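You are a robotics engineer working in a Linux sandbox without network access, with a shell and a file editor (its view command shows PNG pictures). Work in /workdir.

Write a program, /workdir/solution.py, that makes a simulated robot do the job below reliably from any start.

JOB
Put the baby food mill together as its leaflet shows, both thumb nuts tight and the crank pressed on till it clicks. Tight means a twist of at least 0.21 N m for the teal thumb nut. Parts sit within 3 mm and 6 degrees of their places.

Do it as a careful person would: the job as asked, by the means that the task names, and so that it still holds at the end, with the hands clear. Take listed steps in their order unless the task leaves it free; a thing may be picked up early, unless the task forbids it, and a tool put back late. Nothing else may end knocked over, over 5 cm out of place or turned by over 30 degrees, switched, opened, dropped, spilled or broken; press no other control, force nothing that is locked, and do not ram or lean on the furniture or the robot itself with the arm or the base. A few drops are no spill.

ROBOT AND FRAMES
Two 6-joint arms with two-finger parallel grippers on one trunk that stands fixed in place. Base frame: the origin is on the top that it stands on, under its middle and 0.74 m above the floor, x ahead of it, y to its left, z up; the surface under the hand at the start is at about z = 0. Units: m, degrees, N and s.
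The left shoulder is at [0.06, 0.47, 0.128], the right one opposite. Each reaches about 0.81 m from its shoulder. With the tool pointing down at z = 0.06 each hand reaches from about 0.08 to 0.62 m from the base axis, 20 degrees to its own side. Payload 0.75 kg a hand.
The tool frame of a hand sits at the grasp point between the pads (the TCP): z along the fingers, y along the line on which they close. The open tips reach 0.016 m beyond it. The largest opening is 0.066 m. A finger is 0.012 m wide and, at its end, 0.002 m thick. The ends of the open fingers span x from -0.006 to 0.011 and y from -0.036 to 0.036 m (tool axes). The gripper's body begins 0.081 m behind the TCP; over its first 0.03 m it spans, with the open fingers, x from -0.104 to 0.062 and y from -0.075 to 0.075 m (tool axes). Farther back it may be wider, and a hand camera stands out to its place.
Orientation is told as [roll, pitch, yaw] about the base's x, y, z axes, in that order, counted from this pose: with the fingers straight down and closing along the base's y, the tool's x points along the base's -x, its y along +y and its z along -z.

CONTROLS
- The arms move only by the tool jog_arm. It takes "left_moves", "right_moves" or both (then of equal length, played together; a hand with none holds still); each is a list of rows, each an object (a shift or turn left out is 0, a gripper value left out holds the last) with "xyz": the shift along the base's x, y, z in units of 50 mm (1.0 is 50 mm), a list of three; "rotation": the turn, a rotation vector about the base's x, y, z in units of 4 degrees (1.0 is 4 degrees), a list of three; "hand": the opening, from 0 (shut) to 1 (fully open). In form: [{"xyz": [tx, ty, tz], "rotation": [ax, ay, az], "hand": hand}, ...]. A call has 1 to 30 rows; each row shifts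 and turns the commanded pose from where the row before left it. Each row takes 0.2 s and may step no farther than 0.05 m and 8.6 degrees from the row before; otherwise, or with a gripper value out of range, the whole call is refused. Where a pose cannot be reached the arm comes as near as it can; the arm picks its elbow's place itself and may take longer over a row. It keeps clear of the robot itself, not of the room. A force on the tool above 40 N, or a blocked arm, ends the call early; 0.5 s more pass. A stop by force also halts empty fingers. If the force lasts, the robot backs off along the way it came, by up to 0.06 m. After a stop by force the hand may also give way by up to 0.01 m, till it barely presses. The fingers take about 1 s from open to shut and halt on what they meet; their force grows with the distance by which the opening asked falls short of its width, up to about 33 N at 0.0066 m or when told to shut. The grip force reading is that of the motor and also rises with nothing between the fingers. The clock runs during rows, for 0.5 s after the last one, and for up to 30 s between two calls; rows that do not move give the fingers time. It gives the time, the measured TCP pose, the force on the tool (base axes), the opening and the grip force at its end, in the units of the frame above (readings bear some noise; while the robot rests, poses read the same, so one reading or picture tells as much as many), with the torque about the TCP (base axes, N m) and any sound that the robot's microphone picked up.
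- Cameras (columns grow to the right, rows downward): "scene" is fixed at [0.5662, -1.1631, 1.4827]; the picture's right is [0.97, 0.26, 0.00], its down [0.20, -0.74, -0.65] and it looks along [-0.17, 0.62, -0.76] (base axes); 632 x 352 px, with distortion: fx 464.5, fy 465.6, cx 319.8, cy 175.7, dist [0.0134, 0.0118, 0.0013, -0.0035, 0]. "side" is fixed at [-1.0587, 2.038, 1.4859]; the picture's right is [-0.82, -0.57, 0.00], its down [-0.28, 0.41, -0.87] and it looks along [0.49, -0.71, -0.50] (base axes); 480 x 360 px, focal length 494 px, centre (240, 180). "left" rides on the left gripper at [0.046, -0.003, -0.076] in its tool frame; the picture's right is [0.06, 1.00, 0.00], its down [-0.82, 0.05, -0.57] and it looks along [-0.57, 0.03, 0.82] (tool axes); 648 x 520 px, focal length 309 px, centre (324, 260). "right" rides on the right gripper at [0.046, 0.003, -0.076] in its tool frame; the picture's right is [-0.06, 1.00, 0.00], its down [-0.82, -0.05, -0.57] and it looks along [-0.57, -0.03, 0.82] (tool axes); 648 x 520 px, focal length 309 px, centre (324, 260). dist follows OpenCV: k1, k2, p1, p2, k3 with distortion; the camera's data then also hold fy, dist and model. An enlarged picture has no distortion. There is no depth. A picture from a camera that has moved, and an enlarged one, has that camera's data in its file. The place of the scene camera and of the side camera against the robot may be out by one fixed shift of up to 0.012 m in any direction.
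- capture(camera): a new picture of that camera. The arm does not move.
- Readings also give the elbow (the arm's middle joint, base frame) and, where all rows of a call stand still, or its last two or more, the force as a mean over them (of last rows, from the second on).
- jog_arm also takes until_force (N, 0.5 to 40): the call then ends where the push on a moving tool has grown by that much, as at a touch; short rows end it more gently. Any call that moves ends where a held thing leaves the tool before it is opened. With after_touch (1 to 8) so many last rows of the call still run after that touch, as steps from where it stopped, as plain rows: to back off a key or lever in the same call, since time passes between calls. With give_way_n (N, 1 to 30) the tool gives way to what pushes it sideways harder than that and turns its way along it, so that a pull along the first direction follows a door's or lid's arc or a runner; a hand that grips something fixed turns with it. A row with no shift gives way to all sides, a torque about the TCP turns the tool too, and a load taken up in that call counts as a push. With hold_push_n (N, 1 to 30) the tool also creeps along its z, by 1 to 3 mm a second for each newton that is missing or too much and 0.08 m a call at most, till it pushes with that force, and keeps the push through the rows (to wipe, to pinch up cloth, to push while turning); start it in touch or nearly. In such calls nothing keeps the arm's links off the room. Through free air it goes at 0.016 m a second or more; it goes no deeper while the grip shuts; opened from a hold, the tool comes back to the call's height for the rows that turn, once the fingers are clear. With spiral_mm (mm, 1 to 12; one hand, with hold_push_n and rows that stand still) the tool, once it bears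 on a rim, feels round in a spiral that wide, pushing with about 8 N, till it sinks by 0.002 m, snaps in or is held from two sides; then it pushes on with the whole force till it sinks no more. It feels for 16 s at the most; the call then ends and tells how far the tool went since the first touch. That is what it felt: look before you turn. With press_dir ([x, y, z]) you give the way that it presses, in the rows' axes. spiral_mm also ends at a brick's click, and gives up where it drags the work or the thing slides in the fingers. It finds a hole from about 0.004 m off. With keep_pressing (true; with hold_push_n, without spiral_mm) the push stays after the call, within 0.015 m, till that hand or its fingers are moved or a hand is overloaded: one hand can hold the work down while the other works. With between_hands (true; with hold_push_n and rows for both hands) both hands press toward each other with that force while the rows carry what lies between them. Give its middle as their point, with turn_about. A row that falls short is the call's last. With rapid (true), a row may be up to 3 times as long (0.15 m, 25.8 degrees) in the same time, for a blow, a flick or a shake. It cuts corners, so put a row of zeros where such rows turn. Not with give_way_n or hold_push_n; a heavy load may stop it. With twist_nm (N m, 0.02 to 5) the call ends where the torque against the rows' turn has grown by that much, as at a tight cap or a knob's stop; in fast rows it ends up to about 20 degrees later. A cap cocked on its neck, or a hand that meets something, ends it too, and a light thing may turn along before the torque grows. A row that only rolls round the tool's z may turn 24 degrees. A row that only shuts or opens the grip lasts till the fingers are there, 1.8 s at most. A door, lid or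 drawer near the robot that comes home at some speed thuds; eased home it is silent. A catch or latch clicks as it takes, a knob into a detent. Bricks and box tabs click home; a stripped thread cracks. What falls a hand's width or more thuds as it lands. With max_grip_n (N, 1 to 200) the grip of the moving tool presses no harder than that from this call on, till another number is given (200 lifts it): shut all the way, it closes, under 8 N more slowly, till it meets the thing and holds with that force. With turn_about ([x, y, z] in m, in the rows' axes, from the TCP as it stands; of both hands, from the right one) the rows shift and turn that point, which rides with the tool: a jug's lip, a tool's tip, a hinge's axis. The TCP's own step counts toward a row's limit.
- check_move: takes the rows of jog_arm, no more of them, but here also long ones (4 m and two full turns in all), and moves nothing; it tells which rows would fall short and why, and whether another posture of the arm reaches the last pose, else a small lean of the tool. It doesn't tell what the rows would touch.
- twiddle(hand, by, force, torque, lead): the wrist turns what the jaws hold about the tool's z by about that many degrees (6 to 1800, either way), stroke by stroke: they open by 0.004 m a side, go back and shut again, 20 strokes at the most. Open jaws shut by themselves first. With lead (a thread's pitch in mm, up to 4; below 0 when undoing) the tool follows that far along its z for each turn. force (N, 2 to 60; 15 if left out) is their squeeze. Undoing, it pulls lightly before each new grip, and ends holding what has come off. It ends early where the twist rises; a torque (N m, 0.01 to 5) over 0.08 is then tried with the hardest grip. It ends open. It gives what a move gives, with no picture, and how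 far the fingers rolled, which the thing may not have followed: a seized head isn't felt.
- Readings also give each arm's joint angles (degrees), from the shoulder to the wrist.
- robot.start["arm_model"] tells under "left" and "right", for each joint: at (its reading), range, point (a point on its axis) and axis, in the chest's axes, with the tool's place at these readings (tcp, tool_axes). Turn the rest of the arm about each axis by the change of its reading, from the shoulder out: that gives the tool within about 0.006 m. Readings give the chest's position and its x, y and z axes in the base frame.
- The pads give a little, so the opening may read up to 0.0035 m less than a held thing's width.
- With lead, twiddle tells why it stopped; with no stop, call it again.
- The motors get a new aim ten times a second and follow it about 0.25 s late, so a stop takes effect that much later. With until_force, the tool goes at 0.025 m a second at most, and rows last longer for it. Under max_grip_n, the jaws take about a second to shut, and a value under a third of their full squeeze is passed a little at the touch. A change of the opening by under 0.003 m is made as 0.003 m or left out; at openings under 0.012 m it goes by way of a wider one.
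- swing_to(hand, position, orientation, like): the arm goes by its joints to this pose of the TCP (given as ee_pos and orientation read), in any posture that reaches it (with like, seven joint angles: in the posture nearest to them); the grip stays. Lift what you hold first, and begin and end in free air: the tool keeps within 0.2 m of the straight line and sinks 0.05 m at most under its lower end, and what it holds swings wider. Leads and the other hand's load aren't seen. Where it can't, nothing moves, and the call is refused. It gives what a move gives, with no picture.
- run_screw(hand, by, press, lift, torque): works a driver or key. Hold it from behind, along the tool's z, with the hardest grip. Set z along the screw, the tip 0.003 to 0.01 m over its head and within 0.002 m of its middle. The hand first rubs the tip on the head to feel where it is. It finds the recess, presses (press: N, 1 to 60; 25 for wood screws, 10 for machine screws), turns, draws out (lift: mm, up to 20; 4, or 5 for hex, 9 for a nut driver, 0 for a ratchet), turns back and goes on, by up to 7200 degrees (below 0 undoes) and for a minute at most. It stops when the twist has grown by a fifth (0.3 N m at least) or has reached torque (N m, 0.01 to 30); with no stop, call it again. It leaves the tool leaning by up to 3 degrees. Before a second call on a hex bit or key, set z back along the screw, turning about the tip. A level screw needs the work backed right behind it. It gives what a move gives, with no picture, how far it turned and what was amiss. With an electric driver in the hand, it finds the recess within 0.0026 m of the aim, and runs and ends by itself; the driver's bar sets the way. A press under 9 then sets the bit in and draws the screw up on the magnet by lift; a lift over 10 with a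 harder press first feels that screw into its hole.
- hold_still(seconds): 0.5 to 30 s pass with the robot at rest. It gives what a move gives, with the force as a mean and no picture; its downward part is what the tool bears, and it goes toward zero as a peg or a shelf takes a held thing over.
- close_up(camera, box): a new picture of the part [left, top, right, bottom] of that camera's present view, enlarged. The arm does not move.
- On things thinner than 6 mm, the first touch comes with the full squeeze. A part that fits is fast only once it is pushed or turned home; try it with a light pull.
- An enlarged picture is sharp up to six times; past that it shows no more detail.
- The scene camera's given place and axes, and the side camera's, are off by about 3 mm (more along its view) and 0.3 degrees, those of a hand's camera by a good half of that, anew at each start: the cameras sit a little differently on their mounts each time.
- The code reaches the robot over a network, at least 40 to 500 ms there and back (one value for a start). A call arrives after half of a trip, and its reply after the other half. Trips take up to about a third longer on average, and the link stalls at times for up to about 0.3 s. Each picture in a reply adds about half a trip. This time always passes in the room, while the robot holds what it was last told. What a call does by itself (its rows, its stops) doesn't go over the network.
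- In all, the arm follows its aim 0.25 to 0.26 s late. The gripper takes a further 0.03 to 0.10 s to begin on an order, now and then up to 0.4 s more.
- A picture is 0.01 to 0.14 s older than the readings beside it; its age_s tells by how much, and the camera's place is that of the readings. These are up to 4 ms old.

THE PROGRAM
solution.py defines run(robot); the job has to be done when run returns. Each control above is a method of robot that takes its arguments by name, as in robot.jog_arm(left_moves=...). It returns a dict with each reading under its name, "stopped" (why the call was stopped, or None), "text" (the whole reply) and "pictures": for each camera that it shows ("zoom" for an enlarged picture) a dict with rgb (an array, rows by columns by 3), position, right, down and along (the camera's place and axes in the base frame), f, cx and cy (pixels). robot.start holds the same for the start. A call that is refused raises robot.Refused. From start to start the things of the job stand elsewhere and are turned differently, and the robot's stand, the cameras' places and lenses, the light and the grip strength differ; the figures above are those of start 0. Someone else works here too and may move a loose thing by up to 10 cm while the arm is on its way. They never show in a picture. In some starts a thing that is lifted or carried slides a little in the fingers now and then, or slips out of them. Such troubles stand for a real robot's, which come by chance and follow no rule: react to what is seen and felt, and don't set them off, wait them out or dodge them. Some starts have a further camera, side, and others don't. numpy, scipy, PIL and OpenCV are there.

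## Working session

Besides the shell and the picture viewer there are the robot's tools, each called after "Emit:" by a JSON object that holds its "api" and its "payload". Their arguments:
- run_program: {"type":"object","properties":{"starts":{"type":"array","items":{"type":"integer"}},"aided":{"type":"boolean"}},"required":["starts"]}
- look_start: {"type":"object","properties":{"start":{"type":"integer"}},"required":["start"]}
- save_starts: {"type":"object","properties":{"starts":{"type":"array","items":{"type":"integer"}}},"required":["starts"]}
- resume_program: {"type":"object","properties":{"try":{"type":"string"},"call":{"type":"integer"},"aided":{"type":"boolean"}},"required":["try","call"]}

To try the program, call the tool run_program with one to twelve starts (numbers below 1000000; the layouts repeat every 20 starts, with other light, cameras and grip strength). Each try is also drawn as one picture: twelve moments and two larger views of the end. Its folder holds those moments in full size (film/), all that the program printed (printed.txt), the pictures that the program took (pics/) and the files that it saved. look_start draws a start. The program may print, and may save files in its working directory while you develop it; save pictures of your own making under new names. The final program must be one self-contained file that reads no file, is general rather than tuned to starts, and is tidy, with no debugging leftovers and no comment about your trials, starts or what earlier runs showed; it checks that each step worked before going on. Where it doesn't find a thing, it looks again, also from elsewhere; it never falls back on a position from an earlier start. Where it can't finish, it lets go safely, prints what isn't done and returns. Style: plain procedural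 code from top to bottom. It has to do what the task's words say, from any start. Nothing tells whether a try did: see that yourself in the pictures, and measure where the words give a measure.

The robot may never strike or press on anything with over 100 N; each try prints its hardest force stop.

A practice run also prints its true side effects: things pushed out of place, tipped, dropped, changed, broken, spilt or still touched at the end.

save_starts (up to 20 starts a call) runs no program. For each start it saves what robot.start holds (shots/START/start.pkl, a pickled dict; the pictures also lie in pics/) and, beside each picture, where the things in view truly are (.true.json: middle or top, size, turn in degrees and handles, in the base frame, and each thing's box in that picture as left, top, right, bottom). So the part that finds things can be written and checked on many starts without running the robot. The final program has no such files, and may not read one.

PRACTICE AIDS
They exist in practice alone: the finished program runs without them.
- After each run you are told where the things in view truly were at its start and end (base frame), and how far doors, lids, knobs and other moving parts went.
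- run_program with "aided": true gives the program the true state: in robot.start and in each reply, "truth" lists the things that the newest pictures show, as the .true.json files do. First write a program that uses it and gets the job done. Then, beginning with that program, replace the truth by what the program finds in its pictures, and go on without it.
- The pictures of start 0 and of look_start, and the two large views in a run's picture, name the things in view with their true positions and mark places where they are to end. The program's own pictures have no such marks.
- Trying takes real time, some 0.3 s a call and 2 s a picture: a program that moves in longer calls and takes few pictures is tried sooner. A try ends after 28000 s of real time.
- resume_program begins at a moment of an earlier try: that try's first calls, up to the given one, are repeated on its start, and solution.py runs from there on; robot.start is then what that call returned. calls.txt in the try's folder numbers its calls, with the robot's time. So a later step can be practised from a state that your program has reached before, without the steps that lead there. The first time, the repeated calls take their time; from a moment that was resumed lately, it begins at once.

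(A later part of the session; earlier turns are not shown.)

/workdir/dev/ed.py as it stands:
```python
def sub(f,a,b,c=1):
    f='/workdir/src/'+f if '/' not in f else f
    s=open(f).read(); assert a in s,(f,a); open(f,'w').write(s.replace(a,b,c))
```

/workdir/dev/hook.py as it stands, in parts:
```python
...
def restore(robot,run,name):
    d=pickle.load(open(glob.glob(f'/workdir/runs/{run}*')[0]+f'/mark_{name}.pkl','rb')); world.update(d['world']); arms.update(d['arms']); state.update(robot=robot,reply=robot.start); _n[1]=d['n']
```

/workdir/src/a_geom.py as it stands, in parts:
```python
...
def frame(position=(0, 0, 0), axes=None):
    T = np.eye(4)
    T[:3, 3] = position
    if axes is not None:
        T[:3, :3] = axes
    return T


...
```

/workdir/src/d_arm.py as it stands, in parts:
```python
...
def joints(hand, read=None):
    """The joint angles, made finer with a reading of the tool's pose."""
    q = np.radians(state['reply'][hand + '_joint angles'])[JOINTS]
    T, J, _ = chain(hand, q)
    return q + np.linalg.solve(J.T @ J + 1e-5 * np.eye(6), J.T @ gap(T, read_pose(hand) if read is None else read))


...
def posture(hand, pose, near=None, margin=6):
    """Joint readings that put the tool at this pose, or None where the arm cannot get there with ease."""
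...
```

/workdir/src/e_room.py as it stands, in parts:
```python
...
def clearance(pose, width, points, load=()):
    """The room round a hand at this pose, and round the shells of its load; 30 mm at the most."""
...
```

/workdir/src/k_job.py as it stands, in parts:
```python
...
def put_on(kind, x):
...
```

```bash
cd /workdir; cat src/g_plan.py src/h_pick.py src/i_fit.py src/k_job.py
```

```text
# ---------------------------------------------------------------- choosing a grasp

ANY = tuple(range(0, 360, 15))
ACROSS = (0, 180)
TILTS = (0, 8, 16, 25, 35, 45, 55, 65, 80)

# Where the pads may take each kind: the point, the bearings about the part's axis, the width and the cost of this choice.
GRASPS = dict(
    cup=[((0, 0, 34), ANY, 54, 0)],
    hopper=[((x, 0, 48), ACROSS, 21, 0) for x in (-POST, POST)],
    sieve=[((0, 0, 12), ANY, 14, 0)],
    paddle=[((0, 0, 45), ANY, 8, 0), ((0, 0, 57), ANY, 8, 0.3), ((0, 0, 34), ANY, 8, 0.3)],
    sleeve=[((0, 0, 15), ANY, 18, 0)],
    bridge=[((x, 0, 8), ACROSS, 16, abs(x) / 25) for x in (-24, 24, -45, 45)],
    nut=[((0, 0, 10), ANY, 29, 0)],
    crank=[((0, 0, 14), ACROSS, 25, 0), ((36, 0, 35), ANY, 16, 1)])
SQUEEZE = dict(cup=14)


def effort(hand, pose, width, points, *shifts):
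    """How awkward it is for the hand to be at this pose and to go by each of the shifts; infinite if it cannot."""
    q = posture(hand, pose) if pose[2, 2] < -0.15 else None
    if q is None or any(posture(hand, frame(shift) @ pose, q, 3) is None for shift in shifts):
        return np.inf
    room = clearance(pose, width, points) / MM
    elbow, roll, _, spin = np.degrees(q[2:])
    cost = (max(0, 7 - room) / 2.5) ** 2 + (max(0, 80 - elbow) / 40) ** 2 + (roll / 60) ** 2 + (spin / 150) ** 2
    return cost if room > 1 else np.inf


def near(points, pose):
    return points[np.linalg.norm(points - pose[:3, 3], axis=1) < 0.3]


def best_goal(hand, grip_pose, width, goals, rise, points, memory):
    """Of the goals, each a cost and a pose for a part held thus, the easiest for the hand, with its whole cost."""
    best = (np.inf, None)
    for cost, goal in goals:
        if cost < best[0]:
            pose = goal @ inv(grip_pose)
            key = (hand, width, np.round(pose * 2000).astype(int).tobytes())
            if key not in memory:
                memory[key] = effort(hand, pose, width + 8, points, rise * UP)
            best = min(best, (cost + memory[key], goal), key=lambda pair: pair[0])
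    return best


def choose(thing, goals, rise, tilts=TILTS):
    """The hand and the grasp that best take a part to one of the goals and from this height above it; or None."""
    kind, pose = thing['kind'], thing['pose']
    up = pose[2, :3]
    level = np.degrees(np.arctan2(up[1], up[0])) % 15 if np.hypot(up[0], up[1]) > 0.3 else 0
    options = []
    for (point, bearings, width, cost), tilt, (depth, shallow) in product(
            GRASPS[kind], {sign * tilt for tilt in tilts for sign in (1, -1)}, ((6, 0), (3.5, 0.8), (1.5, 2.5))):
        pad = frame(np.array([0.5 if kind == 'nut' else PAD, 0, TIP - depth]) * MM)
        for bearing in bearings:
            grasp = frame(np.array(point) * MM) @ turn('z', bearing + level * (bearings is ANY)) @ turn('y', tilt) @ DOWN @ inv(pad)
            _, roll, slant = (pose @ grasp)[2, :3]
            if slant < -0.3 and abs(roll) < 0.3:
                options.append((cost + shallow + (tilt / 40) ** 2 + 2 * (1 + slant) + 12 * roll ** 2, width, grasp))
    options.sort(key=lambda option: option[0])
    here, there = near(scenery(), pose), near(scenery(thing), goals[0][1])
    best, memory = dict(cost=30), {}
    for (cost, width, grasp), hand in product(options, HANDS):
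        at = pose @ grasp
        for spread, narrow in ((min(width + 20, OPEN), 0), (width + 9, 1)):
            if cost + narrow < best['cost']:
                taking = cost + narrow + effort(hand, at, spread, here, 0.03 * UP, -0.06 * at[:3, 2])
                if taking < best['cost']:
                    placing, goal = best_goal(hand, inv(grasp), width, goals, rise, there, memory)
                    if taking + placing < best['cost']:
                        best = dict(cost=taking + placing, hand=hand, grasp=grasp, width=width, spread=spread, goal=goal)
    return best if 'hand' in best else None


def spun(kind, pose):
    """The goals that a pose stands for, as the part may be turned about the upright; the leaflet's way comes first."""
    spins = sorted(ACROSS if kind in ('hopper', 'bridge') else ANY, key=lambda spin: min(spin, 360 - spin))
    off = dict(paddle=lambda spin: min(spin % 180, -spin % 180), crank=lambda spin: min(spin, 360 - spin)).get(kind, lambda spin: 0)
    return [(np.sign(off(spin)) * 2 + off(spin) / 90, pose @ turn('z', spin)) for spin in spins]


def free_places(thing, attitude):
    """Goals on the bare table, within reach of both arms, where a part can be set down in this attitude."""
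    points = scenery(thing)
    radius = np.linalg.norm(apply(attitude, MESHES[thing['kind']]['points'])[:, :2], axis=1).max()
    needed = np.where(points[:, 2] < 0.08, radius, 0.06)
    places = []
    for x, y in product(np.arange(0.1, 0.46, 0.015), np.arange(-0.2, 0.2, 0.015)):
        place = np.array([[x, y, 0]])
        room = min((np.hypot(*(points - place)[:, :2].T) - needed).min(), room_ahead(place)[0] - max(radius, 0.06))
        reach = max(np.hypot(*(place - arms[hand]['points'][0])[0, :2]) for hand in HANDS)
        if room > 0.004 and not floor(place)[0]:
            places.append((max(0, 0.04 - room) / 0.02 + max(0, reach - 0.5) / 0.03, x, y))
    goals = [frame((x, y, 0)) @ turn('z', spin) @ attitude for _, x, y in sorted(places)[:1] for spin in ANY]
    shoulder = arms['left' if thing['kind'] == 'crank' else 'right']['points'][0]
    return sorted(((angle(goal[:3, 2], shoulder - goal[:3, 3]) / 10 * (abs(goal[2, 2]) < 0.8), goal) for goal in goals), key=lambda pair: pair[0])


# ---------------------------------------------------------------- taking and setting down

def forget(thing):
    world['loose'] = [other for other in world['loose'] if other is not thing]


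def close_look(hand, kind, pose):
    return look(hand, middle(kind, pose), 1.3 * extent(kind) + 0.02)


def inspect(thing):
    """Look closely at a part that was seen before, and note just how it lies. Tells whether it is still there."""
    kind, point = thing['kind'], middle(thing['kind'], thing['pose'])
    for hand in sorted(HANDS, key=lambda hand: -point[1] * SIDE[hand]):
        park(OTHER[hand])
        for elevations, swings in (((62, 72, 52), (0, 30, -30, 60, -60)), ((50, 40, 75), (45, -45, 20, -20))):
            if face(hand, point, 0.15 + 0.6 * extent(kind), elevations, swings):
                view = close_look(hand, kind, thing['pose'])
                score, pose = max([recognise(view, kind, at, mill()) for at in patches(view, kind, mill())[:1] + [point]],
                                  key=lambda pair: pair[0])
                if score > 0.5:
                    thing.update(pose=pose, score=score)
                    return True
                take_stock(look(hand))
                if not any(other is thing for other in world['loose']):
                    return False
    forget(thing)
    return False


def find(kind, towards):
    """A loose part of this kind, freshly seen; of several, the one nearest to a point."""
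    places = [(hand, (x, y * SIDE[hand])) for y in (0.08, 0.28, 0.45) for x in (0.15, 0.3, 0.43) for hand in HANDS]
    for _ in range(40):
        things = [thing for thing in world['loose'] if thing['kind'] == kind]
        if things:
            thing = min(things, key=lambda thing: np.linalg.norm(thing['pose'][:3, 3] - towards) + max(0, 0.75 - thing['score']) * 3)
            if inspect(thing):
                return thing
        elif places:
            hand, place = min(places, key=lambda pair: np.linalg.norm(pair[1] - world['last'][:2]))
            places.remove((hand, place))
            park(OTHER[hand])
            for view in sweep(hand, [place]):
                take_stock(view)
    raise Trouble(f'the {kind} is nowhere to be seen')


def sharpen(hand, thing):
    """Refine where a part lies, as the hand comes near it."""
    kind, pose = thing['kind'], thing['pose']
    view = close_look(hand, kind, pose)
    others = view['hands'] + bodies(mill() + lying(thing))
    move, share, _ = fit([view], bodies([(kind, pose)]), others, frame(middle(kind, pose)), (3, 3, 2, 1.5, 1.5, 3), 5)
    if share * overlap(view, kind, move @ pose, others) < 0.4:
        raise Trouble(f'the {kind} is not where it was')
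    thing['pose'] = move @ pose


def holds(hand):
    held = arms[hand]['held']
    return held is not None and abs(opening(hand) - held['width']) < 5


def see_load(hand, views):
    """Measure how the part sits in the fingers. Gives its pose."""
    held = arms[hand]['held']
    if not holds(hand):
        raise Trouble(f"the {held['kind']} has left the fingers")
    kind, pose = held['kind'], tool(hand) @ held['grip']
    others = [(hand_model(opening(hand))['fingers'], tool(hand))] + bodies(mill())
    pads = tool(hand) @ frame((PAD * MM, 0, (TIP - 4) * MM))
    best = (0, None)
    for drop, swing in ((0, 0), (5, 0), (0, 6), (0, -6), (10, 0), (0, 14), (0, -14), (0, 25), (0, -25), (0, 40), (0, -40)):
        guess = raised(pads @ turn('y', swing) @ inv(pads) @ pose, -drop * MM)
        move, share, _ = fit(views, bodies([(kind, guess)]), others, pads, (3, 1.5, 3, 3, 5, 3), 4)
        best = max(best, (share, move @ guess), key=lambda pair: pair[0])
        if best[0] > (0.55 if abs(swing) > 10 else 0.75):
            break
    state['share'] = best[0]
    if best[0] < 0.45:
        raise Trouble(f'the {kind} does not sit in the fingers as it should')
    held['grip'] = inv(tool(hand)) @ best[1]
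    return best[1]


def pick(thing, plan):
    hand, grasp, kind = plan['hand'], plan['grasp'], thing['kind']
    park(OTHER[hand])
    grip(hand, plan['spread'])
    travel(hand, posture(hand, thing['pose'] @ grasp @ frame((0, 0, -0.06))))
    for back in (0.022, 0):
        sharpen(hand, thing)
        miss = glide(hand, thing['pose'] @ grasp @ frame((0, 0, -back)), learn=0.3 * (back > 0), within=back + 0.8 * MM)
    if np.linalg.norm(miss[:3]) > 4 * MM:
        raise Trouble(f'the fingers do not get round the {kind}')
    arms[hand]['held'] = dict(kind=kind, width=plan['width'], grip=inv(tool(hand)) @ thing['pose'])
    world['last'] = thing['pose'][:3, 3]
    grip(hand, 0, SQUEEZE.get(kind, 200))
    if not holds(hand):
        raise Trouble(f'the fingers have missed the {kind}')
    forget(thing)
    glide(hand, raised(tool(hand), 0.03), learn=0)
    see_load(hand, [look(hand)])


def let_go(hand):
    """Open the fingers a little and draw them off the part."""
    grip(hand, max(opening(hand), arms[hand]['held']['width']) + 9)
    arms[hand]['held'] = None
    glide(hand, tool(hand) @ frame((0, 0, -0.03)))


def carry_to(hand, goals, height):
    """Bring the held part over the easiest of the goals. Gives that goal."""
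    held = arms[hand]['held']
    goal = best_goal(hand, held['grip'], held['width'], goals, height, scenery(), {})[1]
    if goal is None:
        raise Trouble(f"the {held['kind']} is held so that it cannot be put in place")
    travel(hand, posture(hand, raised(goal, height) @ inv(held['grip'])))
    return goal


def set_down(hand, goals):
    held = arms[hand]['held']
    goal = carry_to(hand, goals, 0.02)
    see_load(hand, [look(hand)])
    for height in (4 * MM, -1 * MM):
        glide(hand, raised(goal, height) @ inv(held['grip']), 0.04, 0.3 * (height > 0))
    world['loose'].append(dict(kind=held['kind'], pose=goal, score=0.9))
    let_go(hand)


# ---------------------------------------------------------------- putting a part in its place

# For each kind: the height of its seat, the part that it goes into or onto, and the heights over its seat at which it is
# first held, at which it meets that part, and at which it is checked on the way down.
FITS = dict(
    cup=(17.3, 'stand', 30, 6.5, ()),
    hopper=(72, 'stand', 100, 75, (70, 55, 40, 20)),
    sieve=(79, 'hopper', 60, 8, ()),
    paddle=(82, 'sieve', 55, 14, (9,)),
    sleeve=(103, 'paddle', 76, 55, (50, 38, 20)),
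    bridge=(129, 'stand', 52, 29, (22, 14, 7)),
    nut=(141, 'stand', 30, 13, ()),
    crank=(143, 'paddle', 36, 15, ()))


def seat_of(kind, x):
    """Where a part belongs, given how the one under it truly sits."""
    height, under = FITS[kind][:2]
    offset = next((seat[:3, 3] for name, seat in world['fitted'] if name == under), np.zeros(3))
    return world['stand'] @ frame((offset[0] + x * MM, offset[1], height * MM))


def register(view, spread=(2, 2, 2, 0.3, 0.3, 0.3), search=5):
    """Correct the calibration of the view's hand, for its present posture, by how the mill shows in the view."""
    move, share, _ = fit([view], bodies(mill()), view['hands'] + bodies(carried()), raised(world['stand'], 0.08), spread, search)
    if share > 0.35:
        arms[view['hand']]['base'] = inv(move) @ arms[view['hand']]['base']
        view.update(camera=inv(move) @ view['camera'], tool=inv(move) @ view['tool'])
        view['hands'][0] = (view['hands'][0][0], view['tool'])
    return view


def follow_stand(view):
    """Note where the stand is now, should it have been pushed."""
    move, share, _ = fit([view], bodies(mill()), view['hands'] + bodies(carried()), world['stand'], (10, 10, 1.5, 0.3, 0.3, 5), 10)
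    step = step_of(inv(world['stand']) @ move @ world['stand'])
    if share > 0.45 and np.linalg.norm(step * (1, 1, 0, 0, 0, 0.2)) > 6 * MM:
        world['stand'] = world['stand'] @ motion(step * (1, 1, 0, 0, 0, 1))


def watch(hand, kind, goal):
    """Bring this hand's camera to where it best sees the other hand put a part in its place."""
    other, entry = OTHER[hand], FITS[kind][3] * MM
    marks = cloud(kind)[::len(cloud(kind)) // 50]
    poses = [raised(goal, height) for height in (0, entry)]
    tools = [pose @ inv(arms[other]['held']['grip']) for pose in poses]
    point, best = middle(kind, poses[1]), (-1, None)
    ways = list(product((20, 32, 45, 58, 70), (0, 25, -25, 50, -50), (0,)))
    sweep_of_hand = np.vstack([apply(pose, hand_cloud()) for pose in tools])
    for q in list(vantages(hand, point, 0.23, ways, sweep_of_hand)) or vantages(hand, point, 0.31, ways, sweep_of_hand):
        view = dict(camera=tool(hand, q) @ lens(hand), f=1, centre=0)
        score = 0.5 * np.sin(np.radians(angle(view['camera'][:3, 3] - point, (tools[1] @ lens(other))[:3, 3] - point)))
        for pose, holder in zip(poses, tools):
            points = apply(pose, marks)
            depth = cast(view, [(hand_model(opening(other))['whole'], holder)] + bodies(mill()), pixels(view, points))[0]
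            score += np.mean(depth > apply(inv(view['camera']), points)[:, 2])
        best = max(best, (score, q), key=lambda pair: pair[0])
    state['watching'] = best[1] is not None
    if state['watching']:
        travel(hand, best[1])
        view = look(hand, middle('stand', world['stand']), 0.24)
        follow_stand(view)
        register(view)


def both_views(hand, kind, pose):
    """Views of a part at the mill from the working hand and from the watching one."""
    views = [register(look(hand))]
    if state['watching']:
        views.append(register(look(OTHER[hand], middle(kind, pose), max(0.11, extent(kind))), (0.5, 0.5, 0.5, 0.1, 0.1, 0.1), 2))
    return views


def alike(goal, pose):
    """The goal, turned about its axis to the bearing that the pose has."""
    R = goal[:3, :3].T @ pose[:3, :3]
    return goal @ turn('z', np.degrees(np.arctan2(R[1, 0] - R[0, 1], R[0, 0] + R[1, 1])))


def line_up(hand, kind, goal, height):
    """Hold the part just over its place, and right on its axis, as both cameras see it."""
    held = arms[hand]['held']
    for count in range(5):
        pose = see_load(hand, both_views(hand, kind, tool(hand) @ held['grip']))
        goal = goal if kind in ('hopper', 'bridge') else alike(goal, pose)
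        miss = gap(pose, raised(goal, height))
        if np.linalg.norm(miss * (1, 1, 0.3, 0.03, 0.03, 0.05)) < (1.2 + 0.3 * count) * MM:
            break
        glide(hand, raised(goal, max(height, pose[2, 3] - goal[2, 3] - 0.035)) @ inv(held['grip']), within=0.7 * MM)
    return goal


def lower(hand, kind, goal, heights):
    """Lower the part by stages. Tells whether it went all the way without meeting anything."""
    for height in heights:
        miss = glide(hand, raised(goal, height * MM) @ inv(arms[hand]['held']['grip']), 0.03, 0)
        if miss[2] < -3 * MM:
            return False
    return True


def insert(hand, kind, x):
    """Put the held part in its place and let go."""
    _, _, first, entry, stages = FITS[kind]
    spin = inv(world['stand']) @ carry_to(hand, spun(kind, seat_of(kind, x)), first * MM)
    see_load(hand, [look(hand)])
    watch(OTHER[hand], kind, world['stand'] @ spin)
    goal = world['stand'] @ spin
    for _ in range(3):
        goal = line_up(hand, kind, goal, (entry + 3.5) * MM)
        if lower(hand, kind, goal, stages + (1, -1)):
            break
        glide(hand, raised(goal, (entry + 5) * MM) @ inv(arms[hand]['held']['grip']), 0.04, 0)
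    else:
        raise Trouble(f'the {kind} does not go into its place')
    see_load(hand, both_views(hand, kind, goal))
    let_go(hand)
    return goal


def check_seat(hand, kind, goal):
    """Make sure that the part sits in its place, and note it as a part of the mill."""
    views = both_views(hand, kind, goal)
    others = views[0]['hands'][:1] + bodies(mill())
    move, share, _ = fit(views, bodies([(kind, goal)]), others, goal, (2, 2, 6, 3, 3, 5), 5)
    pose = move @ goal
    log('seat', kind, round(share, 2), deg(step_of(inv(world['stand']) @ pose)))
    world['fitted'].append((kind, inv(world['stand']) @ pose))


# ---------------------------------------------------------------- the job

def fetch(kind, x):
    """Take a part so that it can be put in its place, by way of the table if need be. Gives the hand that holds it."""
    for _ in range(3):
        thing = find(kind, seat_of(kind, x)[:3, 3])
        plan = choose(thing, spun(kind, seat_of(kind, x)), FITS[kind][2] * MM, tilts=(0,) if kind == 'nut' else TILTS)
        if plan is None or plan['cost'] > 12:
            down = -thing['pose'][2, :3] if kind in ('paddle', 'crank') else -UP
            goals = free_places(thing, resting(kind, down))
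            detour = choose(thing, goals, 0.03) if goals else None
            if detour:
                pick(thing, detour)
                set_down(detour['hand'], goals)
                continue
        if plan:
            pick(thing, plan)
            return plan['hand']
    raise Trouble(f'no hand finds a way to take the {kind}')


def recover():
    """Get the hands empty and clear after a step has failed."""
    for hand in HANDS:
        held = arms[hand]['held']
        if held and holds(hand):
            glide(hand, raised(tool(hand), 0.03), learn=0)
            thing = dict(kind=held['kind'], pose=tool(hand) @ held['grip'])
            set_down(hand, free_places(thing, resting(held['kind'], -UP)))
        elif held:
            world['last'] = tool(hand)[:3, 3]
            let_go(hand)


def put_on(kind, x):
    for _ in range(6):
        try:
            hand = fetch(kind, x)
            goal = insert(hand, kind, x)
            check_seat(hand, kind, goal)
            return
        except Trouble as trouble:
            print(f'Trying again: {trouble}.')
            recover()
    raise Trouble(f'the {kind} could not be put in its place')
```

```bash
cd /workdir; cat dev/hook.py dev/lg.sh dev/off.py dev/pv.py dev/ed.py dev/r3.py dev/truth.py dev/t2.py; ls runs shots | head -80
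```

```text
# development wrapper: loads the sources and records views
import pickle,glob,os,time
for _f in sorted(glob.glob('/workdir/src/*.py')): exec(compile(open(_f).read(),_f,'exec'))
np.set_printoptions(precision=2,suppress=True,linewidth=170)
def deg(s): return np.r_[s[:3]*1000,np.degrees(s[3:])]
LOG=[]; _n=[0,0]
def log(*a):
    with open('log.txt','a') as f: print(f"[c{_n[1]} v{_n[0]} t{time.process_time():.0f}]",*a,file=f)
_call=call
def call(control,**k):
    r=_call(control,**k); _n[1]+=1
    if control in('capture','close_up'): state['pic']=list(r['pictures'].values())[0]
    else:
        extra=[l for l in r['text'].split('\n') if l and not l.startswith(('left_','right_','clock','chest')) and 'allow a turn' not in l]
        if extra: log(control,*extra)
    return r
_look=look
def look(hand,*a,**k):
    v=_look(hand,*a,**k); _n[0]+=1; v['n']=_n[0]; v['rgb']=state['pic']['rgb']
    pickle.dump(dict(pic=state['pic'],extra={k:v[k] for k in('hand','q','tool','camera','n')},world=world,arms=arms,reply={k:x for k,x in state['reply'].items() if k!='pictures'}),open(f'v{_n[0]:03d}.pkl','wb'))
    return v
def _wrap(name,show):
    f=globals()[name]
    def g(*a,**k):
        try: r=f(*a,**k)
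        except Trouble as e:
            if not getattr(e,'seen',0): log('!!',name,e); e.seen=1
            raise
        s=show(r,*a,**k)
        if s is not None: log(name,*s)
        return r
    globals()[name]=g
def _rel(p): return deg(step_of(inv(world['stand'])@p)).round(1)
_wrap('glide',lambda r,h,*a,**k:(h[0],deg(r).round(1),'F',np.round(state['reply'][h+'_wrist_force'])))
_wrap('grip',lambda r,h,w,*a:(h[0],w,'->',state['reply'][h+'_grip_width']*1000,state['reply'][h+'_grasp_force']))
_wrap('inspect',lambda r,t:(t['kind'],r,round(t['score'],2),(middle(t['kind'],t['pose'])*1000).round(),'up',t['pose'][2,:3]))
_wrap('sharpen',lambda r,h,t:(round(state['share'],2),(middle(t['kind'],t['pose'])*1000).round(1),t['pose'][2,:3]))
_wrap('choose',lambda r,t,*a,**k:(t['kind'],r and (r['hand'],round(r['cost'],1),'w',r['width'],r['spread'],'tilt',round(angle(r['grasp'][:3,2],-UP)),(apply(r['grasp'],(PAD*MM,0,TIP*MM))*1000).round(1).tolist())))
_fit=fit
def fit(*a,**k):
    r=_fit(*a,**k); state['share']=float(r[1]); state['move']=r[0]; return r
_see=see_load
def see_load(h,v):
    g=arms[h]['held']['grip']; pads=frame((PAD*MM,0,(TIP-4)*MM)); r=_see(h,v)
    log('load',round(state['share'],2),'slid',deg(step_of(inv(pads)@arms[h]['held']['grip']@inv(g)@pads)).round(1),'at',_rel(r)); return r
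_wrap('see_load',lambda *a:None)
_wrap('register',lambda r,v,*a:None if state['share']>0.5 and np.abs(apply(state['move'],world['stand'][:3,3])-world['stand'][:3,3]).max()<0.0008 else (v['hand'][0],round(state['share'],2),deg(step_of(inv(raised(world['stand'],0.08))@state['move']@raised(world['stand'],0.08))).round(1)))
for _k in('travel','pick','insert','find','carry_to','watch'): _wrap(_k,lambda *a,**k:None)
def mark(name):
    """a checkpoint for resume_program"""
    log('MARK',name); pickle.dump(dict(world=world,arms=arms,n=_n[1],name=name),open(f'mark_{name}.pkl','wb'))
def restore(robot,run,name):
    d=pickle.load(open(glob.glob(f'/workdir/runs/{run}*')[0]+f'/mark_{name}.pkl','rb')); world.update(d['world']); arms.update(d['arms']); state.update(robot=robot,reply=robot.start); _n[1]=d['n']
#!/bin/bash
# lg.sh run [from-pattern] [to-pattern]
cat /workdir/runs/$1*/log.txt | sed -n "/${2:-.}/,/${3:-ZZZZ}/p" | sed 's/np.float64//; s/  */ /g; s/\[ /[/g; s/ \]/]/g; s/-0\. /0 /g; s/\. / /g; s/\.\]/]/g; s/ t[0-9]*\]/]/; s/0000000000*[0-9]//' | cut -c1-${W:-170}
# offline: all sources, with a fake robot that only has a start
import sys,pickle,glob,os,time
for _f in sorted(glob.glob('/workdir/src/*.py')): exec(compile(open(_f).read(),_f,'exec'))
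exec(open('/workdir/dev/dv.py').read().split('\n',2)[2])
class Fake:
    def __init__(s,i): s.start=pickle.load(open(f'/workdir/shots/{i}/start.pkl','rb'))
def boot(i=0): set_up(Fake(i))
def rundir(r): return glob.glob(f'/workdir/runs/{int(r):03d}_*')[0]
def recall(r,n):
    """restore the state at view n of run r and give the view"""
    d=pickle.load(open(f'{rundir(r)}/v{n:03d}.pkl','rb'))
    if 'robot' not in state: boot()
    world.update(d['world']); arms.update(d['arms']); state['reply']=d['reply']
    v=view_of(d['pic'],arms[d['extra']['hand']].get('gains',(1,1,1))); v.update(d['extra']); v['rgb']=d['pic']['rgb']; h=v['hand']
    v['hands']=[(hand_model(opening(h))['fingers'],v['tool']),(hand_model(opening(OTHER[h]))['whole'],tool(OTHER[h]))]
    return v
def crop(v,bs,S=400,others=None,margin=20):
    im=draw(v,bs,v['hands'] if others is None else others,3); f=np.vstack([pixels(v,apply(p,m['points'])) for m,p in bs]); f=(v['size']-1-f)*3
    lo=np.maximum(f.min(0)-margin,0).astype(int); hi=(f.max(0)+margin).astype(int); im=im[lo[1]:hi[1],lo[0]:hi[0]]; k=S/max(im.shape[:2]); return cv2.resize(im,None,fx=k,fy=k,interpolation=cv2.INTER_AREA)
def shape_fit(make,par,free,groups,poses,others=lambda v:v['hands'],spread=(20,20,20,5,5,5),iters=3,search=2):
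    """joint refinement of shape parameters with a free pose per group of views"""
    par=dict(par)
    for it in range(iters):
        mesh=make(par); H=np.zeros((len(free),)*2); g=np.zeros(len(free)); sh=[]
        D=[(make({**par,k:par[k]+0.02})['points']-mesh['points'])/0.02 for k in free]
        for i,G in enumerate(groups):
            M,s,_=fit(G,[(mesh,poses[i])],others(G[0]),poses[i],spread,search); poses[i]=T=M@poses[i]; sh.append(s); Hh=0; gg=0
            for v in G:
                L=outline(v,[(mesh,T)],others(v),1500)
                if len(L['points'])<8: continue
                loc=apply(inv(v['camera']),L['points']); sc=loc[:,2]/v['f']
                off,w=edge_candidates(v,L,int(np.clip(search*MM/np.median(sc),3,40))); off=off*sc[:,None]
                sg=np.maximum(search*MM*0.5*0.7**it,sc)[:,None]; like=w*np.exp(-.5*(off/sg)**2); b=like/(like.sum(1,keepdims=True)+.04)*w/(sc[:,None]+1e-4)**2
                pull=np.c_[L['across'],-np.sum(L['across']*loc[:,:2],1)/loc[:,2]]@v['camera'][:3,:3].T@T[:3,:3]
                P=apply(inv(T),L['points']); A,B=mesh['points'][mesh['edges'].T]
                t=np.clip(np.einsum('ijk,jk->ij',P[:,None]-A,B-A)/np.sum((B-A)**2,1),0,1)
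                e=np.linalg.norm(A+t[...,None]*(B-A)-P[:,None],axis=2).argmin(1); t=t[np.arange(len(P)),e][:,None]
                Js=np.array([np.sum(pull*(d[mesh['edges'][e,0]]*(1-t)+d[mesh['edges'][e,1]]*t),1) for d in D]).T
                J=np.c_[pull,np.cross(P,pull),Js]; Hh=Hh+J.T@(J*b.sum(1)[:,None]); gg=gg+J.T@np.sum(b*off,1)
            Hh[:6,:6]+=np.diag(1/np.r_[np.array(spread[:3])*MM,np.radians(spread[3:])]**2)
            K=np.linalg.solve(Hh[:6,:6],Hh[:6,6:]); H+=Hh[6:,6:]-Hh[6:,:6]@K; g+=gg[6:]-K.T@gg[:6]
        d=np.linalg.solve(H+np.eye(len(free))*4,g)
        for k,x in zip(free,d): par[k]=round(float(par[k]+x),2)
    print(par,'\n shares',np.array(sh))
    return par
import sys,pickle,cv2,numpy as np
# usage: pv.py run cols scale n...
run,cols,scale=sys.argv[1],int(sys.argv[2]),float(sys.argv[3])
import glob
run=glob.glob(f'/workdir/runs/{int(run):03d}_*')[0]
ims=[]
for n in sys.argv[4:]:
    im=np.ascontiguousarray(pickle.load(open(f'{run}/v{int(n):03d}.pkl','rb'))['pic']['rgb'][::-1,::-1,::-1])
    im=cv2.resize(im,None,fx=scale,fy=scale,interpolation=cv2.INTER_AREA); cv2.putText(im,n,(3,14),0,0.5,(0,255,255)); ims.append(im)
h=max(i.shape[0] for i in ims); w=max(i.shape[1] for i in ims)
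W=np.zeros((h*((len(ims)+cols-1)//cols),w*cols,3),np.uint8)
for k,i in enumerate(ims): W[k//cols*h:k//cols*h+i.shape[0],k%cols*w:k%cols*w+i.shape[1]]=i
cv2.imwrite('/workdir/dev/m.png',W)
def sub(f,a,b,c=1):
    f='/workdir/src/'+f if '/' not in f else f
    s=open(f).read(); assert a in s,(f,a); open(f,'w').write(s.replace(a,b,c))
exec(open('/workdir/dev/off.py').read())
from truth import truth
short={'green catch cup':'cup','orange mill hopper':'hopper','cream mill bridge':'bridge','teal thumb nut':'nut','green spacer sleeve':'sleeve','sieve disc':'sieve','yellow mill paddle':'paddle','red mill crank':'crank'}
STEPS=[('cup',0,17.3,7),('hopper',0,72,75),('sieve',0,79,45),('paddle',0,82,45),('sleeve',0,103,55),('bridge',0,129,29),('nut',-POST,141,13),('nut',POST,141,13),('crank',0,143,15)]
def layout(i,side=1):
    boot(i); world.update(fitted=[],loose=[],trays=[])
    for t in truth(i):
        c=np.array(t['centre'])
        if 'stand' in t['name']: world['stand']=frame(c*(1,1,0))@turn('z',-90); world['far']=c[0]+0.228
        if 'tray' in t['name']: world['trays'].append(('left tray' if c[1]>0 else 'right tray',frame(c*(1,1,0))))
        k=short.get(t['name'])
        if k:
            R=turn('z',t['yaw'])@turn('x',t['tilt']*side)
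            P=frame(c-middle(k,R))@R
            z=apply(P,MESHES[k]['points']); P=raised(P,max(0,(floor(z)-z[:,2]).max()))
            world['loose'].append(dict(kind=k,pose=P,score=1))
if __name__=='__main__':
  for i in map(int,sys.argv[1:]):
    layout(i,1 if i%2 else -1); out=[]; t0=time.time()
    for k,x,z,e in STEPS:
        th=[t for t in world['loose'] if t['kind']==k][0]
        goal=world['stand']@frame((x*MM,0,z*MM))
        kw=dict(tilts=(0,)) if k=='nut' else {}
        p=choose(th,spun(k,goal),(e+15)*MM,**kw); s=k
        if p is None or p['cost']>12:
            p=choose(th,free_places(th,resting(k,-th['pose'][2,:3] if k in('crank','paddle') else (0,0,-1))),0.03)
            if p is None: out.append(k+' FAIL'); world['loose']=[t for t in world['loose'] if t is not th]; continue
            s+=f" via{(p['goal'][:2,3]*1000).round().astype(int).tolist()} {p['cost']:.1f}"; th['pose']=p['goal']
            p=choose(th,spun(k,goal),(e+15)*MM,**kw)
        if p is None: out.append(s+' FAIL2')
        elif p['cost']>3 or k=='nut' or 'via' in s:
            out.append(f"{s} {p['hand'][0]} {p['cost']:.1f} t{angle(p['grasp'][:3,2],-UP):.0f}"+(f" s{np.degrees(step_of(inv(goal)@p['goal'])[5]):.0f}" if k in('paddle','crank') else ''))
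        world['fitted'].append((k,inv(world['stand'])@(p['goal'] if p else goal))); world['loose']=[t for t in world['loose'] if t is not th]
    print(i,' | '.join(out),f'{time.time()-t0:.0f}s',flush=True)
import json,glob
def truth(i):
    d={}
    for f in sorted(glob.glob(f'/workdir/shots/{i}/pics/*.true.json')):
        for t in json.load(open(f))['things']:
            d[(t['name'],tuple(t['centre']))]=t
    return list(d.values())
if __name__=='__main__':
    by={}
    for i in range(20):
        for t in truth(i): by.setdefault(t['name'],[]).append((i,t))
    for n in sorted(by):
        print(n)
        for i,t in by[n]: print('  ',i,t['centre'],t.get('size'),t.get('yaw'),t.get('tilt'),t.get('foot_top_z'))
from truth import truth
short={'food mill stand':'ST','green catch cup':'cup','orange mill hopper':'hop','cream mill bridge':'br','teal thumb nut':'nut','green spacer sleeve':'slv','sieve disc':'sv','yellow mill paddle':'pad'}
for i in range(20):
    s=[]
    for t in sorted(truth(i),key=lambda t:t['name']):
        n=short.get(t['name'],'crk' if 'crank' in t['name'] else None)
        if n: s.append(f"{n}({t['centre'][0]*1000:.0f},{t['centre'][1]*1000:.0f},{t['centre'][2]*1000:.0f}"+(f" y{t.get('yaw'):.0f}" if n in('hop','br','pad','crk') and t.get('yaw') is not None else '')+(f" t{t['tilt']:.0f}" if t.get('tilt') else '')+')')
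    print(i,*s)
print(truth(0)[0])
runs:
002_start1
003_start17
004_start17
005_start0
006_start0
006_start11
006_start4
007_start0
008_start0
008_start24
008_start51
009_start0
010_start0
011_start0
011_start24
011_start51
012_start0
012_start51
013_start0
014_start0
015_start1
016_start1
016_start12
016_start15
016_start9
017_start1
018_start0
019_start0
020_start0

shots:
0
1
10
11
12
13
14
15
16
17
18
19
2
3
4
5
6
7
8
9
```

```bash
cd /workdir; bash dev/lg.sh 020 "MARK sleeve" | head -80; python dev/t2.py | cut -c1-260
```

```text
[c219 v38] MARK sleeve
[c222 v39] inspect sleeve True 0.96 [347 -250 16] up [0.01 0.01 1]
[c222 v39] choose sleeve ('right', (0.8), 'w', 18, 38, 'tilt', 16, [1.4, 0.8, 9.2])
[c223 v39] grip r 38 -> 37.4 0.0
[c225 v40] sharpen 1.0 [347.3 -249.8 15.9] [0.02 0.01 1]
[c226 v40] glide r [-1 -1.7 -2.1 0 0.1 0.1] F [0 -1 0]
[c227 v41] sharpen 1.0 [347.4 -249.8 16] [0.02 0 1]
[c231 v41] glide r [0.6 0.5 1.4 0.1 0 0] F [0 1 0]
[c232 v41] grip r 0 -> 15.8 32.9
[c233 v41] glide r [1.7 0.5 2.5 0.1 -0.4 0.2] F [-2 -1 -1]
[c234 v42] load 1.0 slid [-2.6 -0.1 2.1 -0.3 2.2 -0.6] at [317.7 51 29.5 -2.1 0.6 93.7]
[c236 v43] load 0.98 slid [0.3 0.2 -0.2 -0.3 0.3 -0.6] at [-1.4 -3.1 180.1 -0.5 0.1 120.8]
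[c238 v44] register l 0.63 [-1.8 1 0.2 -0.2 -0.2 0.2]
[c239 v45] register r 0.85 [-1.5 -0.3 -0.1 -0.4 0.4 0.1]
[c240 v46] load 0.9 slid [1.9 -0.2 -3.1 -0.4 -5.7 1.5] at [0.7 -4.1 183.1 6.2 0.4 119.3]
[c242 v46] glide r [1.4 0.1 -7.4 -0.5 0.2 -0.2] F [-3 -7 -3]
[c244 v48] load 0.84 slid [0.3 -0.3 -0.4 -0.4 -2 1.1] at [-0.9 -2.5 169.3 2.8 0.7 118.5]
[c244 v48] !! glide the right arm is at the end of its reach
[c244 v48] !! glide the right arm is at the end of its reach
0 br(260,-185,10 y-90) ST(295,70,77) cup(270,270,28) slv(343,-248,16) hop(385,325,33 y-90) crk(228,437,17 y125 t90) sv(342,-337,9) nut(330,-185,12) nut(80,-212,8) pad(407,-293,42 y-91)
1 br(260,-235,10 y-90) ST(295,20,77) cup(277,432,24) slv(396,-325,16) hop(385,275,33 y-90) crk(220,310,17 y-161 t90) sv(367,-259,13) nut(106,-264,8) nut(321,-370,8) pad(413,-385,38 y-96)
2 br(210,-235,10 y-90) ST(245,20,77) cup(220,220,28) slv(311,-348,17) hop(367,338,33 y-85) crk(210,380,17 y91 t90) sv(358,-204,13) nut(73,-293,8) nut(261,-315,12) pad(434,-373,38 y-102)
3 br(311,-261,10 y-18) ST(295,70,77) cup(270,270,28) slv(223,-130,16) hop(385,325,33 y-90) crk(253,365,14 y88 t90) sv(405,-130,13) nut(301,-188,12) nut(302,-359,8) pad(470,-299,38 y45)
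4 br(260,-185,10 y-90) ST(295,70,77) cup(277,479,24) slv(372,-243,16) hop(385,325,33 y-90) crk(230,371,14 y-72 t90) sv(405,-130,13) nut(330,-185,12) nut(301,-330,8) pad(462,-349,38 y-69)
5 br(260,-251,10 y-90) ST(295,20,77) cup(270,220,28) slv(307,-212,16) hop(385,275,33 y-90) crk(291,325,14 y137 t90) sv(405,-195,13) nut(330,-250,12) nut(326,-334,12) pad(454,-330,42 y79)
6 br(260,-185,10 y-90) ST(295,70,77) cup(270,270,28) slv(330,-125,16) hop(385,325,33 y-90) crk(216,479,10 y4 t90) sv(421,-125,13) nut(330,-185,12) nut(330,-245,12) pad(428,-293,42 y-126)
7 br(210,-235,10 y-90) ST(245,20,77) cup(220,220,28) slv(317,-289,16) hop(335,275,33 y-90) crk(181,348,14 y-87 t90) sv(355,-180,13) nut(280,-235,12) nut(262,-315,12) pad(382,-314,42 y-119)
8 br(260,-185,10 y-90) ST(295,70,77) cup(270,270,28) slv(391,-328,12) hop(385,325,33 y-90) crk(221,449,15 y-42 t90) sv(388,-128,13) nut(237,-331,8) nut(128,-195,8) pad(435,-216,42 y125)
9 br(260,-185,10 y-90) ST(295,70,77) cup(270,270,28) slv(433,-274,16) hop(385,325,33 y-90) crk(279,444,16 y-107 t92) sv(405,-130,13) nut(330,-185,12) nut(301,-339,8) pad(407,-321,9 y80 t99)
10 br(210,-235,10 y-90) ST(245,20,77) cup(220,220,28) slv(360,-250,16) hop(335,275,33 y-90) crk(229,435,10 y-163 t90) sv(355,-180,13) nut(280,-383,8) nut(280,-295,12) pad(426,-344,7 y-31 t96)
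11 br(260,-235,10 y-90) ST(295,20,77) cup(270,220,28) slv(445,-262,16) hop(385,275,33 y-90) crk(272,434,10 y20 t90) sv(405,-180,13) nut(330,-235,12) nut(97,-241,8) pad(343,-385,38 y16)
12 br(260,-185,10 y-90) ST(295,70,77) cup(294,474,24) slv(432,-337,12) hop(385,325,33 y-90) crk(249,386,14 y49 t90) sv(405,-130,13) nut(155,-175,8) nut(295,-337,8) pad(472,-249,36 y7 t35)
13 br(64,-233,6 y76) ST(245,20,77) cup(225,240,28) slv(292,-224,16) hop(340,295,33 y-90) crk(225,349,27 y-90) sv(355,-180,13) nut(242,-383,8) nut(198,-251,12) pad(385,-282,42 y130)
14 br(260,-185,10 y-90) ST(295,70,77) cup(270,270,28) slv(418,-204,16) hop(385,325,33 y-90) crk(283,353,14 y59 t90) sv(405,-130,13) nut(93,-186,8) nut(330,-245,12) pad(357,-310,38 y166)
15 br(210,-235,10 y-90) ST(245,20,77) cup(220,220,28) slv(402,-280,16) hop(364,272,33 y-84) crk(180,313,17 y152 t90) sv(317,-384,9) nut(280,-235,12) nut(56,-226,8) pad(353,-182,42 y-8)
16 br(260,-185,10 y-90) ST(295,70,77) cup(270,270,28) slv(483,-160,12) hop(385,325,33 y-90) crk(218,459,10 y27 t90) sv(405,-130,13) nut(317,-177,12) nut(330,-245,12) pad(451,-221,42 y98)
17 br(294,-276,10 y176) ST(295,70,77) cup(270,270,28) slv(386,-224,16) hop(385,325,33 y-90) crk(270,379,27 y-90) sv(429,-160,13) nut(330,-185,12) nut(307,-332,8) pad(497,-353,7 y32 t96)
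18 br(210,-235,10 y-90) ST(245,20,77) cup(220,220,28) slv(289,-312,16) hop(335,275,33 y-90) crk(212,312,14 y158 t90) sv(394,-389,9) nut(276,-388,8) nut(101,-252,8) pad(400,-297,42 y66)
19 br(260,-185,10 y-90) ST(295,70,77) cup(270,270,28) slv(383,-334,12) hop(385,325,33 y-90) crk(295,476,10 y-4 t90) sv(405,-130,13) nut(330,-185,12) nut(332,-335,8) pad(391,-263,42 y162)
{'name': 'food mill stand', 'centre': [0.295, 0.07, 0.077], 'size': [0.2, 0.11, 0.154], 'yaw': -90.0, 'tilt': 0, 'foot_top_z': [0.0, 0.154], 'box': [226, 166, 259, 204]}
```

View /workdir/start0/pics/000_scene.png

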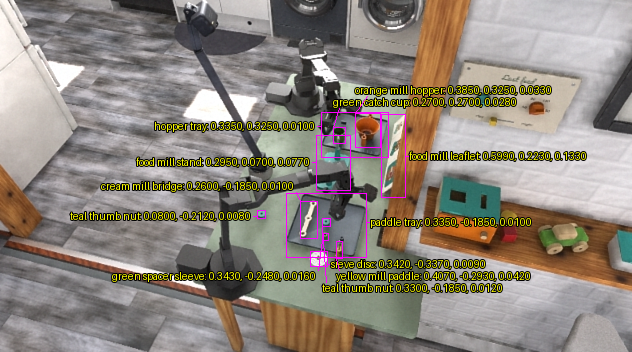

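```bash
cd /workdir; cat > dev/e1.py <<'E'
from ed import sub
sub('g_plan.py',"""    if q is None or any(posture(hand, frame(shift) @ pose, q, 3) is None for shift in shifts):
        return np.inf
    room = clearance(pose, width, points) / MM
    elbow, roll, _, spin = np.degrees(q[2:])
    cost = (max(0, 7 - room) / 2.5) ** 2 + (max(0, 80 - elbow) / 40) ** 2 + (roll / 60) ** 2 + (spin / 150) ** 2
    return cost if room > 1 else np.inf
""","""    ways = [q] if q is None else [posture(hand, frame(shift) @ pose, q, 3) for shift in shifts]
    if any(way is None for way in ways):
        return np.inf
    room = clearance(pose, width, points) / MM
    elbow, roll, spin = np.degrees([min(way[2] for way in ways + [q]), q[3], q[5]])
    cost = (max(0, 7 - room) / 2.5) ** 2 + (max(0, 80 - elbow) / 20) ** 2 + (roll / 60) ** 2 + (spin / 150) ** 2
    return cost if room > 1 and elbow > 34 else np.inf
""")
sub('/workdir/dev/hook.py',"def mark(name):","""_drive=drive
def drive(h,path,learn=0.3):
    q0=joints(h); tr=arms[h]['trim'].copy(); r=_drive(h,path,learn)
    with open('drive.txt','a') as f: print(int(h=='right'),learn,*q0,*path[max(-4,-len(path))],*path[-1],*joints(h),*tr,file=f)
    return r
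def mark(name):""")
E
cd dev; python e1.py; cd ..; cat > solution.py <<'E'
exec(open('/workdir/dev/hook.py').read())
def run(robot):
    try: job(robot)
    except Trouble as e: print(e)
def job(robot):
    restore(robot,'020','sleeve')
    for kind in ('sleeve','bridge'):
        mark(kind)
        world['wanted']=list(KINDS)[list(KINDS).index(kind):]
        put_on(kind,0)
    mark('nut')
E
cd dev; python r3.py 0 2 3 5 6
```

```text
0 sieve r 7.5 t16 | bridge r 3.9 t25 | nut via[145, -20] 0.0 l 0.8 t0 | nut r 4.4 t0 | crank FAIL 36s
2 nut via[115, 25] 11.9 l 1.5 t0 | nut r 0.9 t0 | crank FAIL 33s
3 sieve r 7.5 t16 | bridge r 4.1 t25 | nut via[145, -20] 0.0 l 0.8 t0 | nut r 4.4 t0 | crank FAIL 43s
5 sieve r 3.8 t8 | nut via[145, -20] 0.0 l 0.9 t0 | nut r 1.5 t0 | crank l 7.7 t45 s120 29s
6 sieve r 7.5 t16 | bridge r 4.0 t25 | nut via[145, -20] 0.0 l 0.8 t0 | nut r 4.4 t0 | crank l 5.2 t45 s0 38s
```

Emit:
{"api": "resume_program", "payload": {"try": "020_start0", "call": 219}}

```text
start 0: the program ran to its end; ended at 668 s after 148 calls; force stops 0; side effects: none; picture: runs/021_start0/film.png
truly, at the start (base frame, m): food mill stand middle [0.295, 0.07, 0.077], turned -90.0 degrees; green catch cup middle [0.27, 0.27, 0.028], turned -90.0 degrees; orange mill hopper middle [0.385, 0.325, 0.033], turned -90.0 degrees; sieve disc middle [0.342, -0.337, 0.009], turned 27.0 degrees; yellow mill paddle middle [0.407, -0.293, 0.042], turned -91.0 degrees; green spacer sleeve middle [0.343, -0.248, 0.016], turned 99.0 degrees; cream mill bridge middle [0.26, -0.185, 0.01], turned -90.0 degrees; teal thumb nut middle [0.33, -0.185, 0.012], turned -90.0 degrees; teal thumb nut middle [0.08, -0.212, 0.008], turned -130.0 degrees; red mill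 crank middle [0.228, 0.437, 0.017], turned 125.0 degrees; paddle tray middle [0.335, -0.185, 0.01], turned -90.0 degrees; hopper tray middle [0.335, 0.325, 0.01], turned -90.0 degrees; food mill leaflet middle [0.599, 0.223, 0.133], turned -88.0 degrees
truly, at the end (base frame, m): food mill stand middle [0.295, 0.07, 0.077], turned -90.0 degrees; green catch cup middle [0.295, 0.07, 0.042], turned -91.0 degrees; orange mill hopper middle [0.295, 0.071, 0.101], turned -90.0 degrees; sieve disc middle [0.295, 0.072, 0.088], turned 91.0 degrees; yellow mill paddle middle [0.295, 0.071, 0.121], turned -91.0 degrees; green spacer sleeve middle [0.294, 0.072, 0.116], turned 143.0 degrees; cream mill bridge middle [0.295, 0.07, 0.135], turned -90.0 degrees; teal thumb nut middle [0.33, -0.185, 0.012], turned -90.0 degrees; teal thumb nut middle [0.08, -0.212, 0.008], turned -130.0 degrees; red mill crank middle [0.228, 0.437, 0.017], turned 125.0 degrees; paddle tray middle [0.335, -0.185, 0.01], turned -90.0 degrees; hopper tray middle [0.335, 0.325, 0.01], turned -90.0 degrees; food mill leaflet middle [0.599, 0.223, 0.133], turned -88.0 degrees
Trying again: the sleeve does not go into its place.
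```

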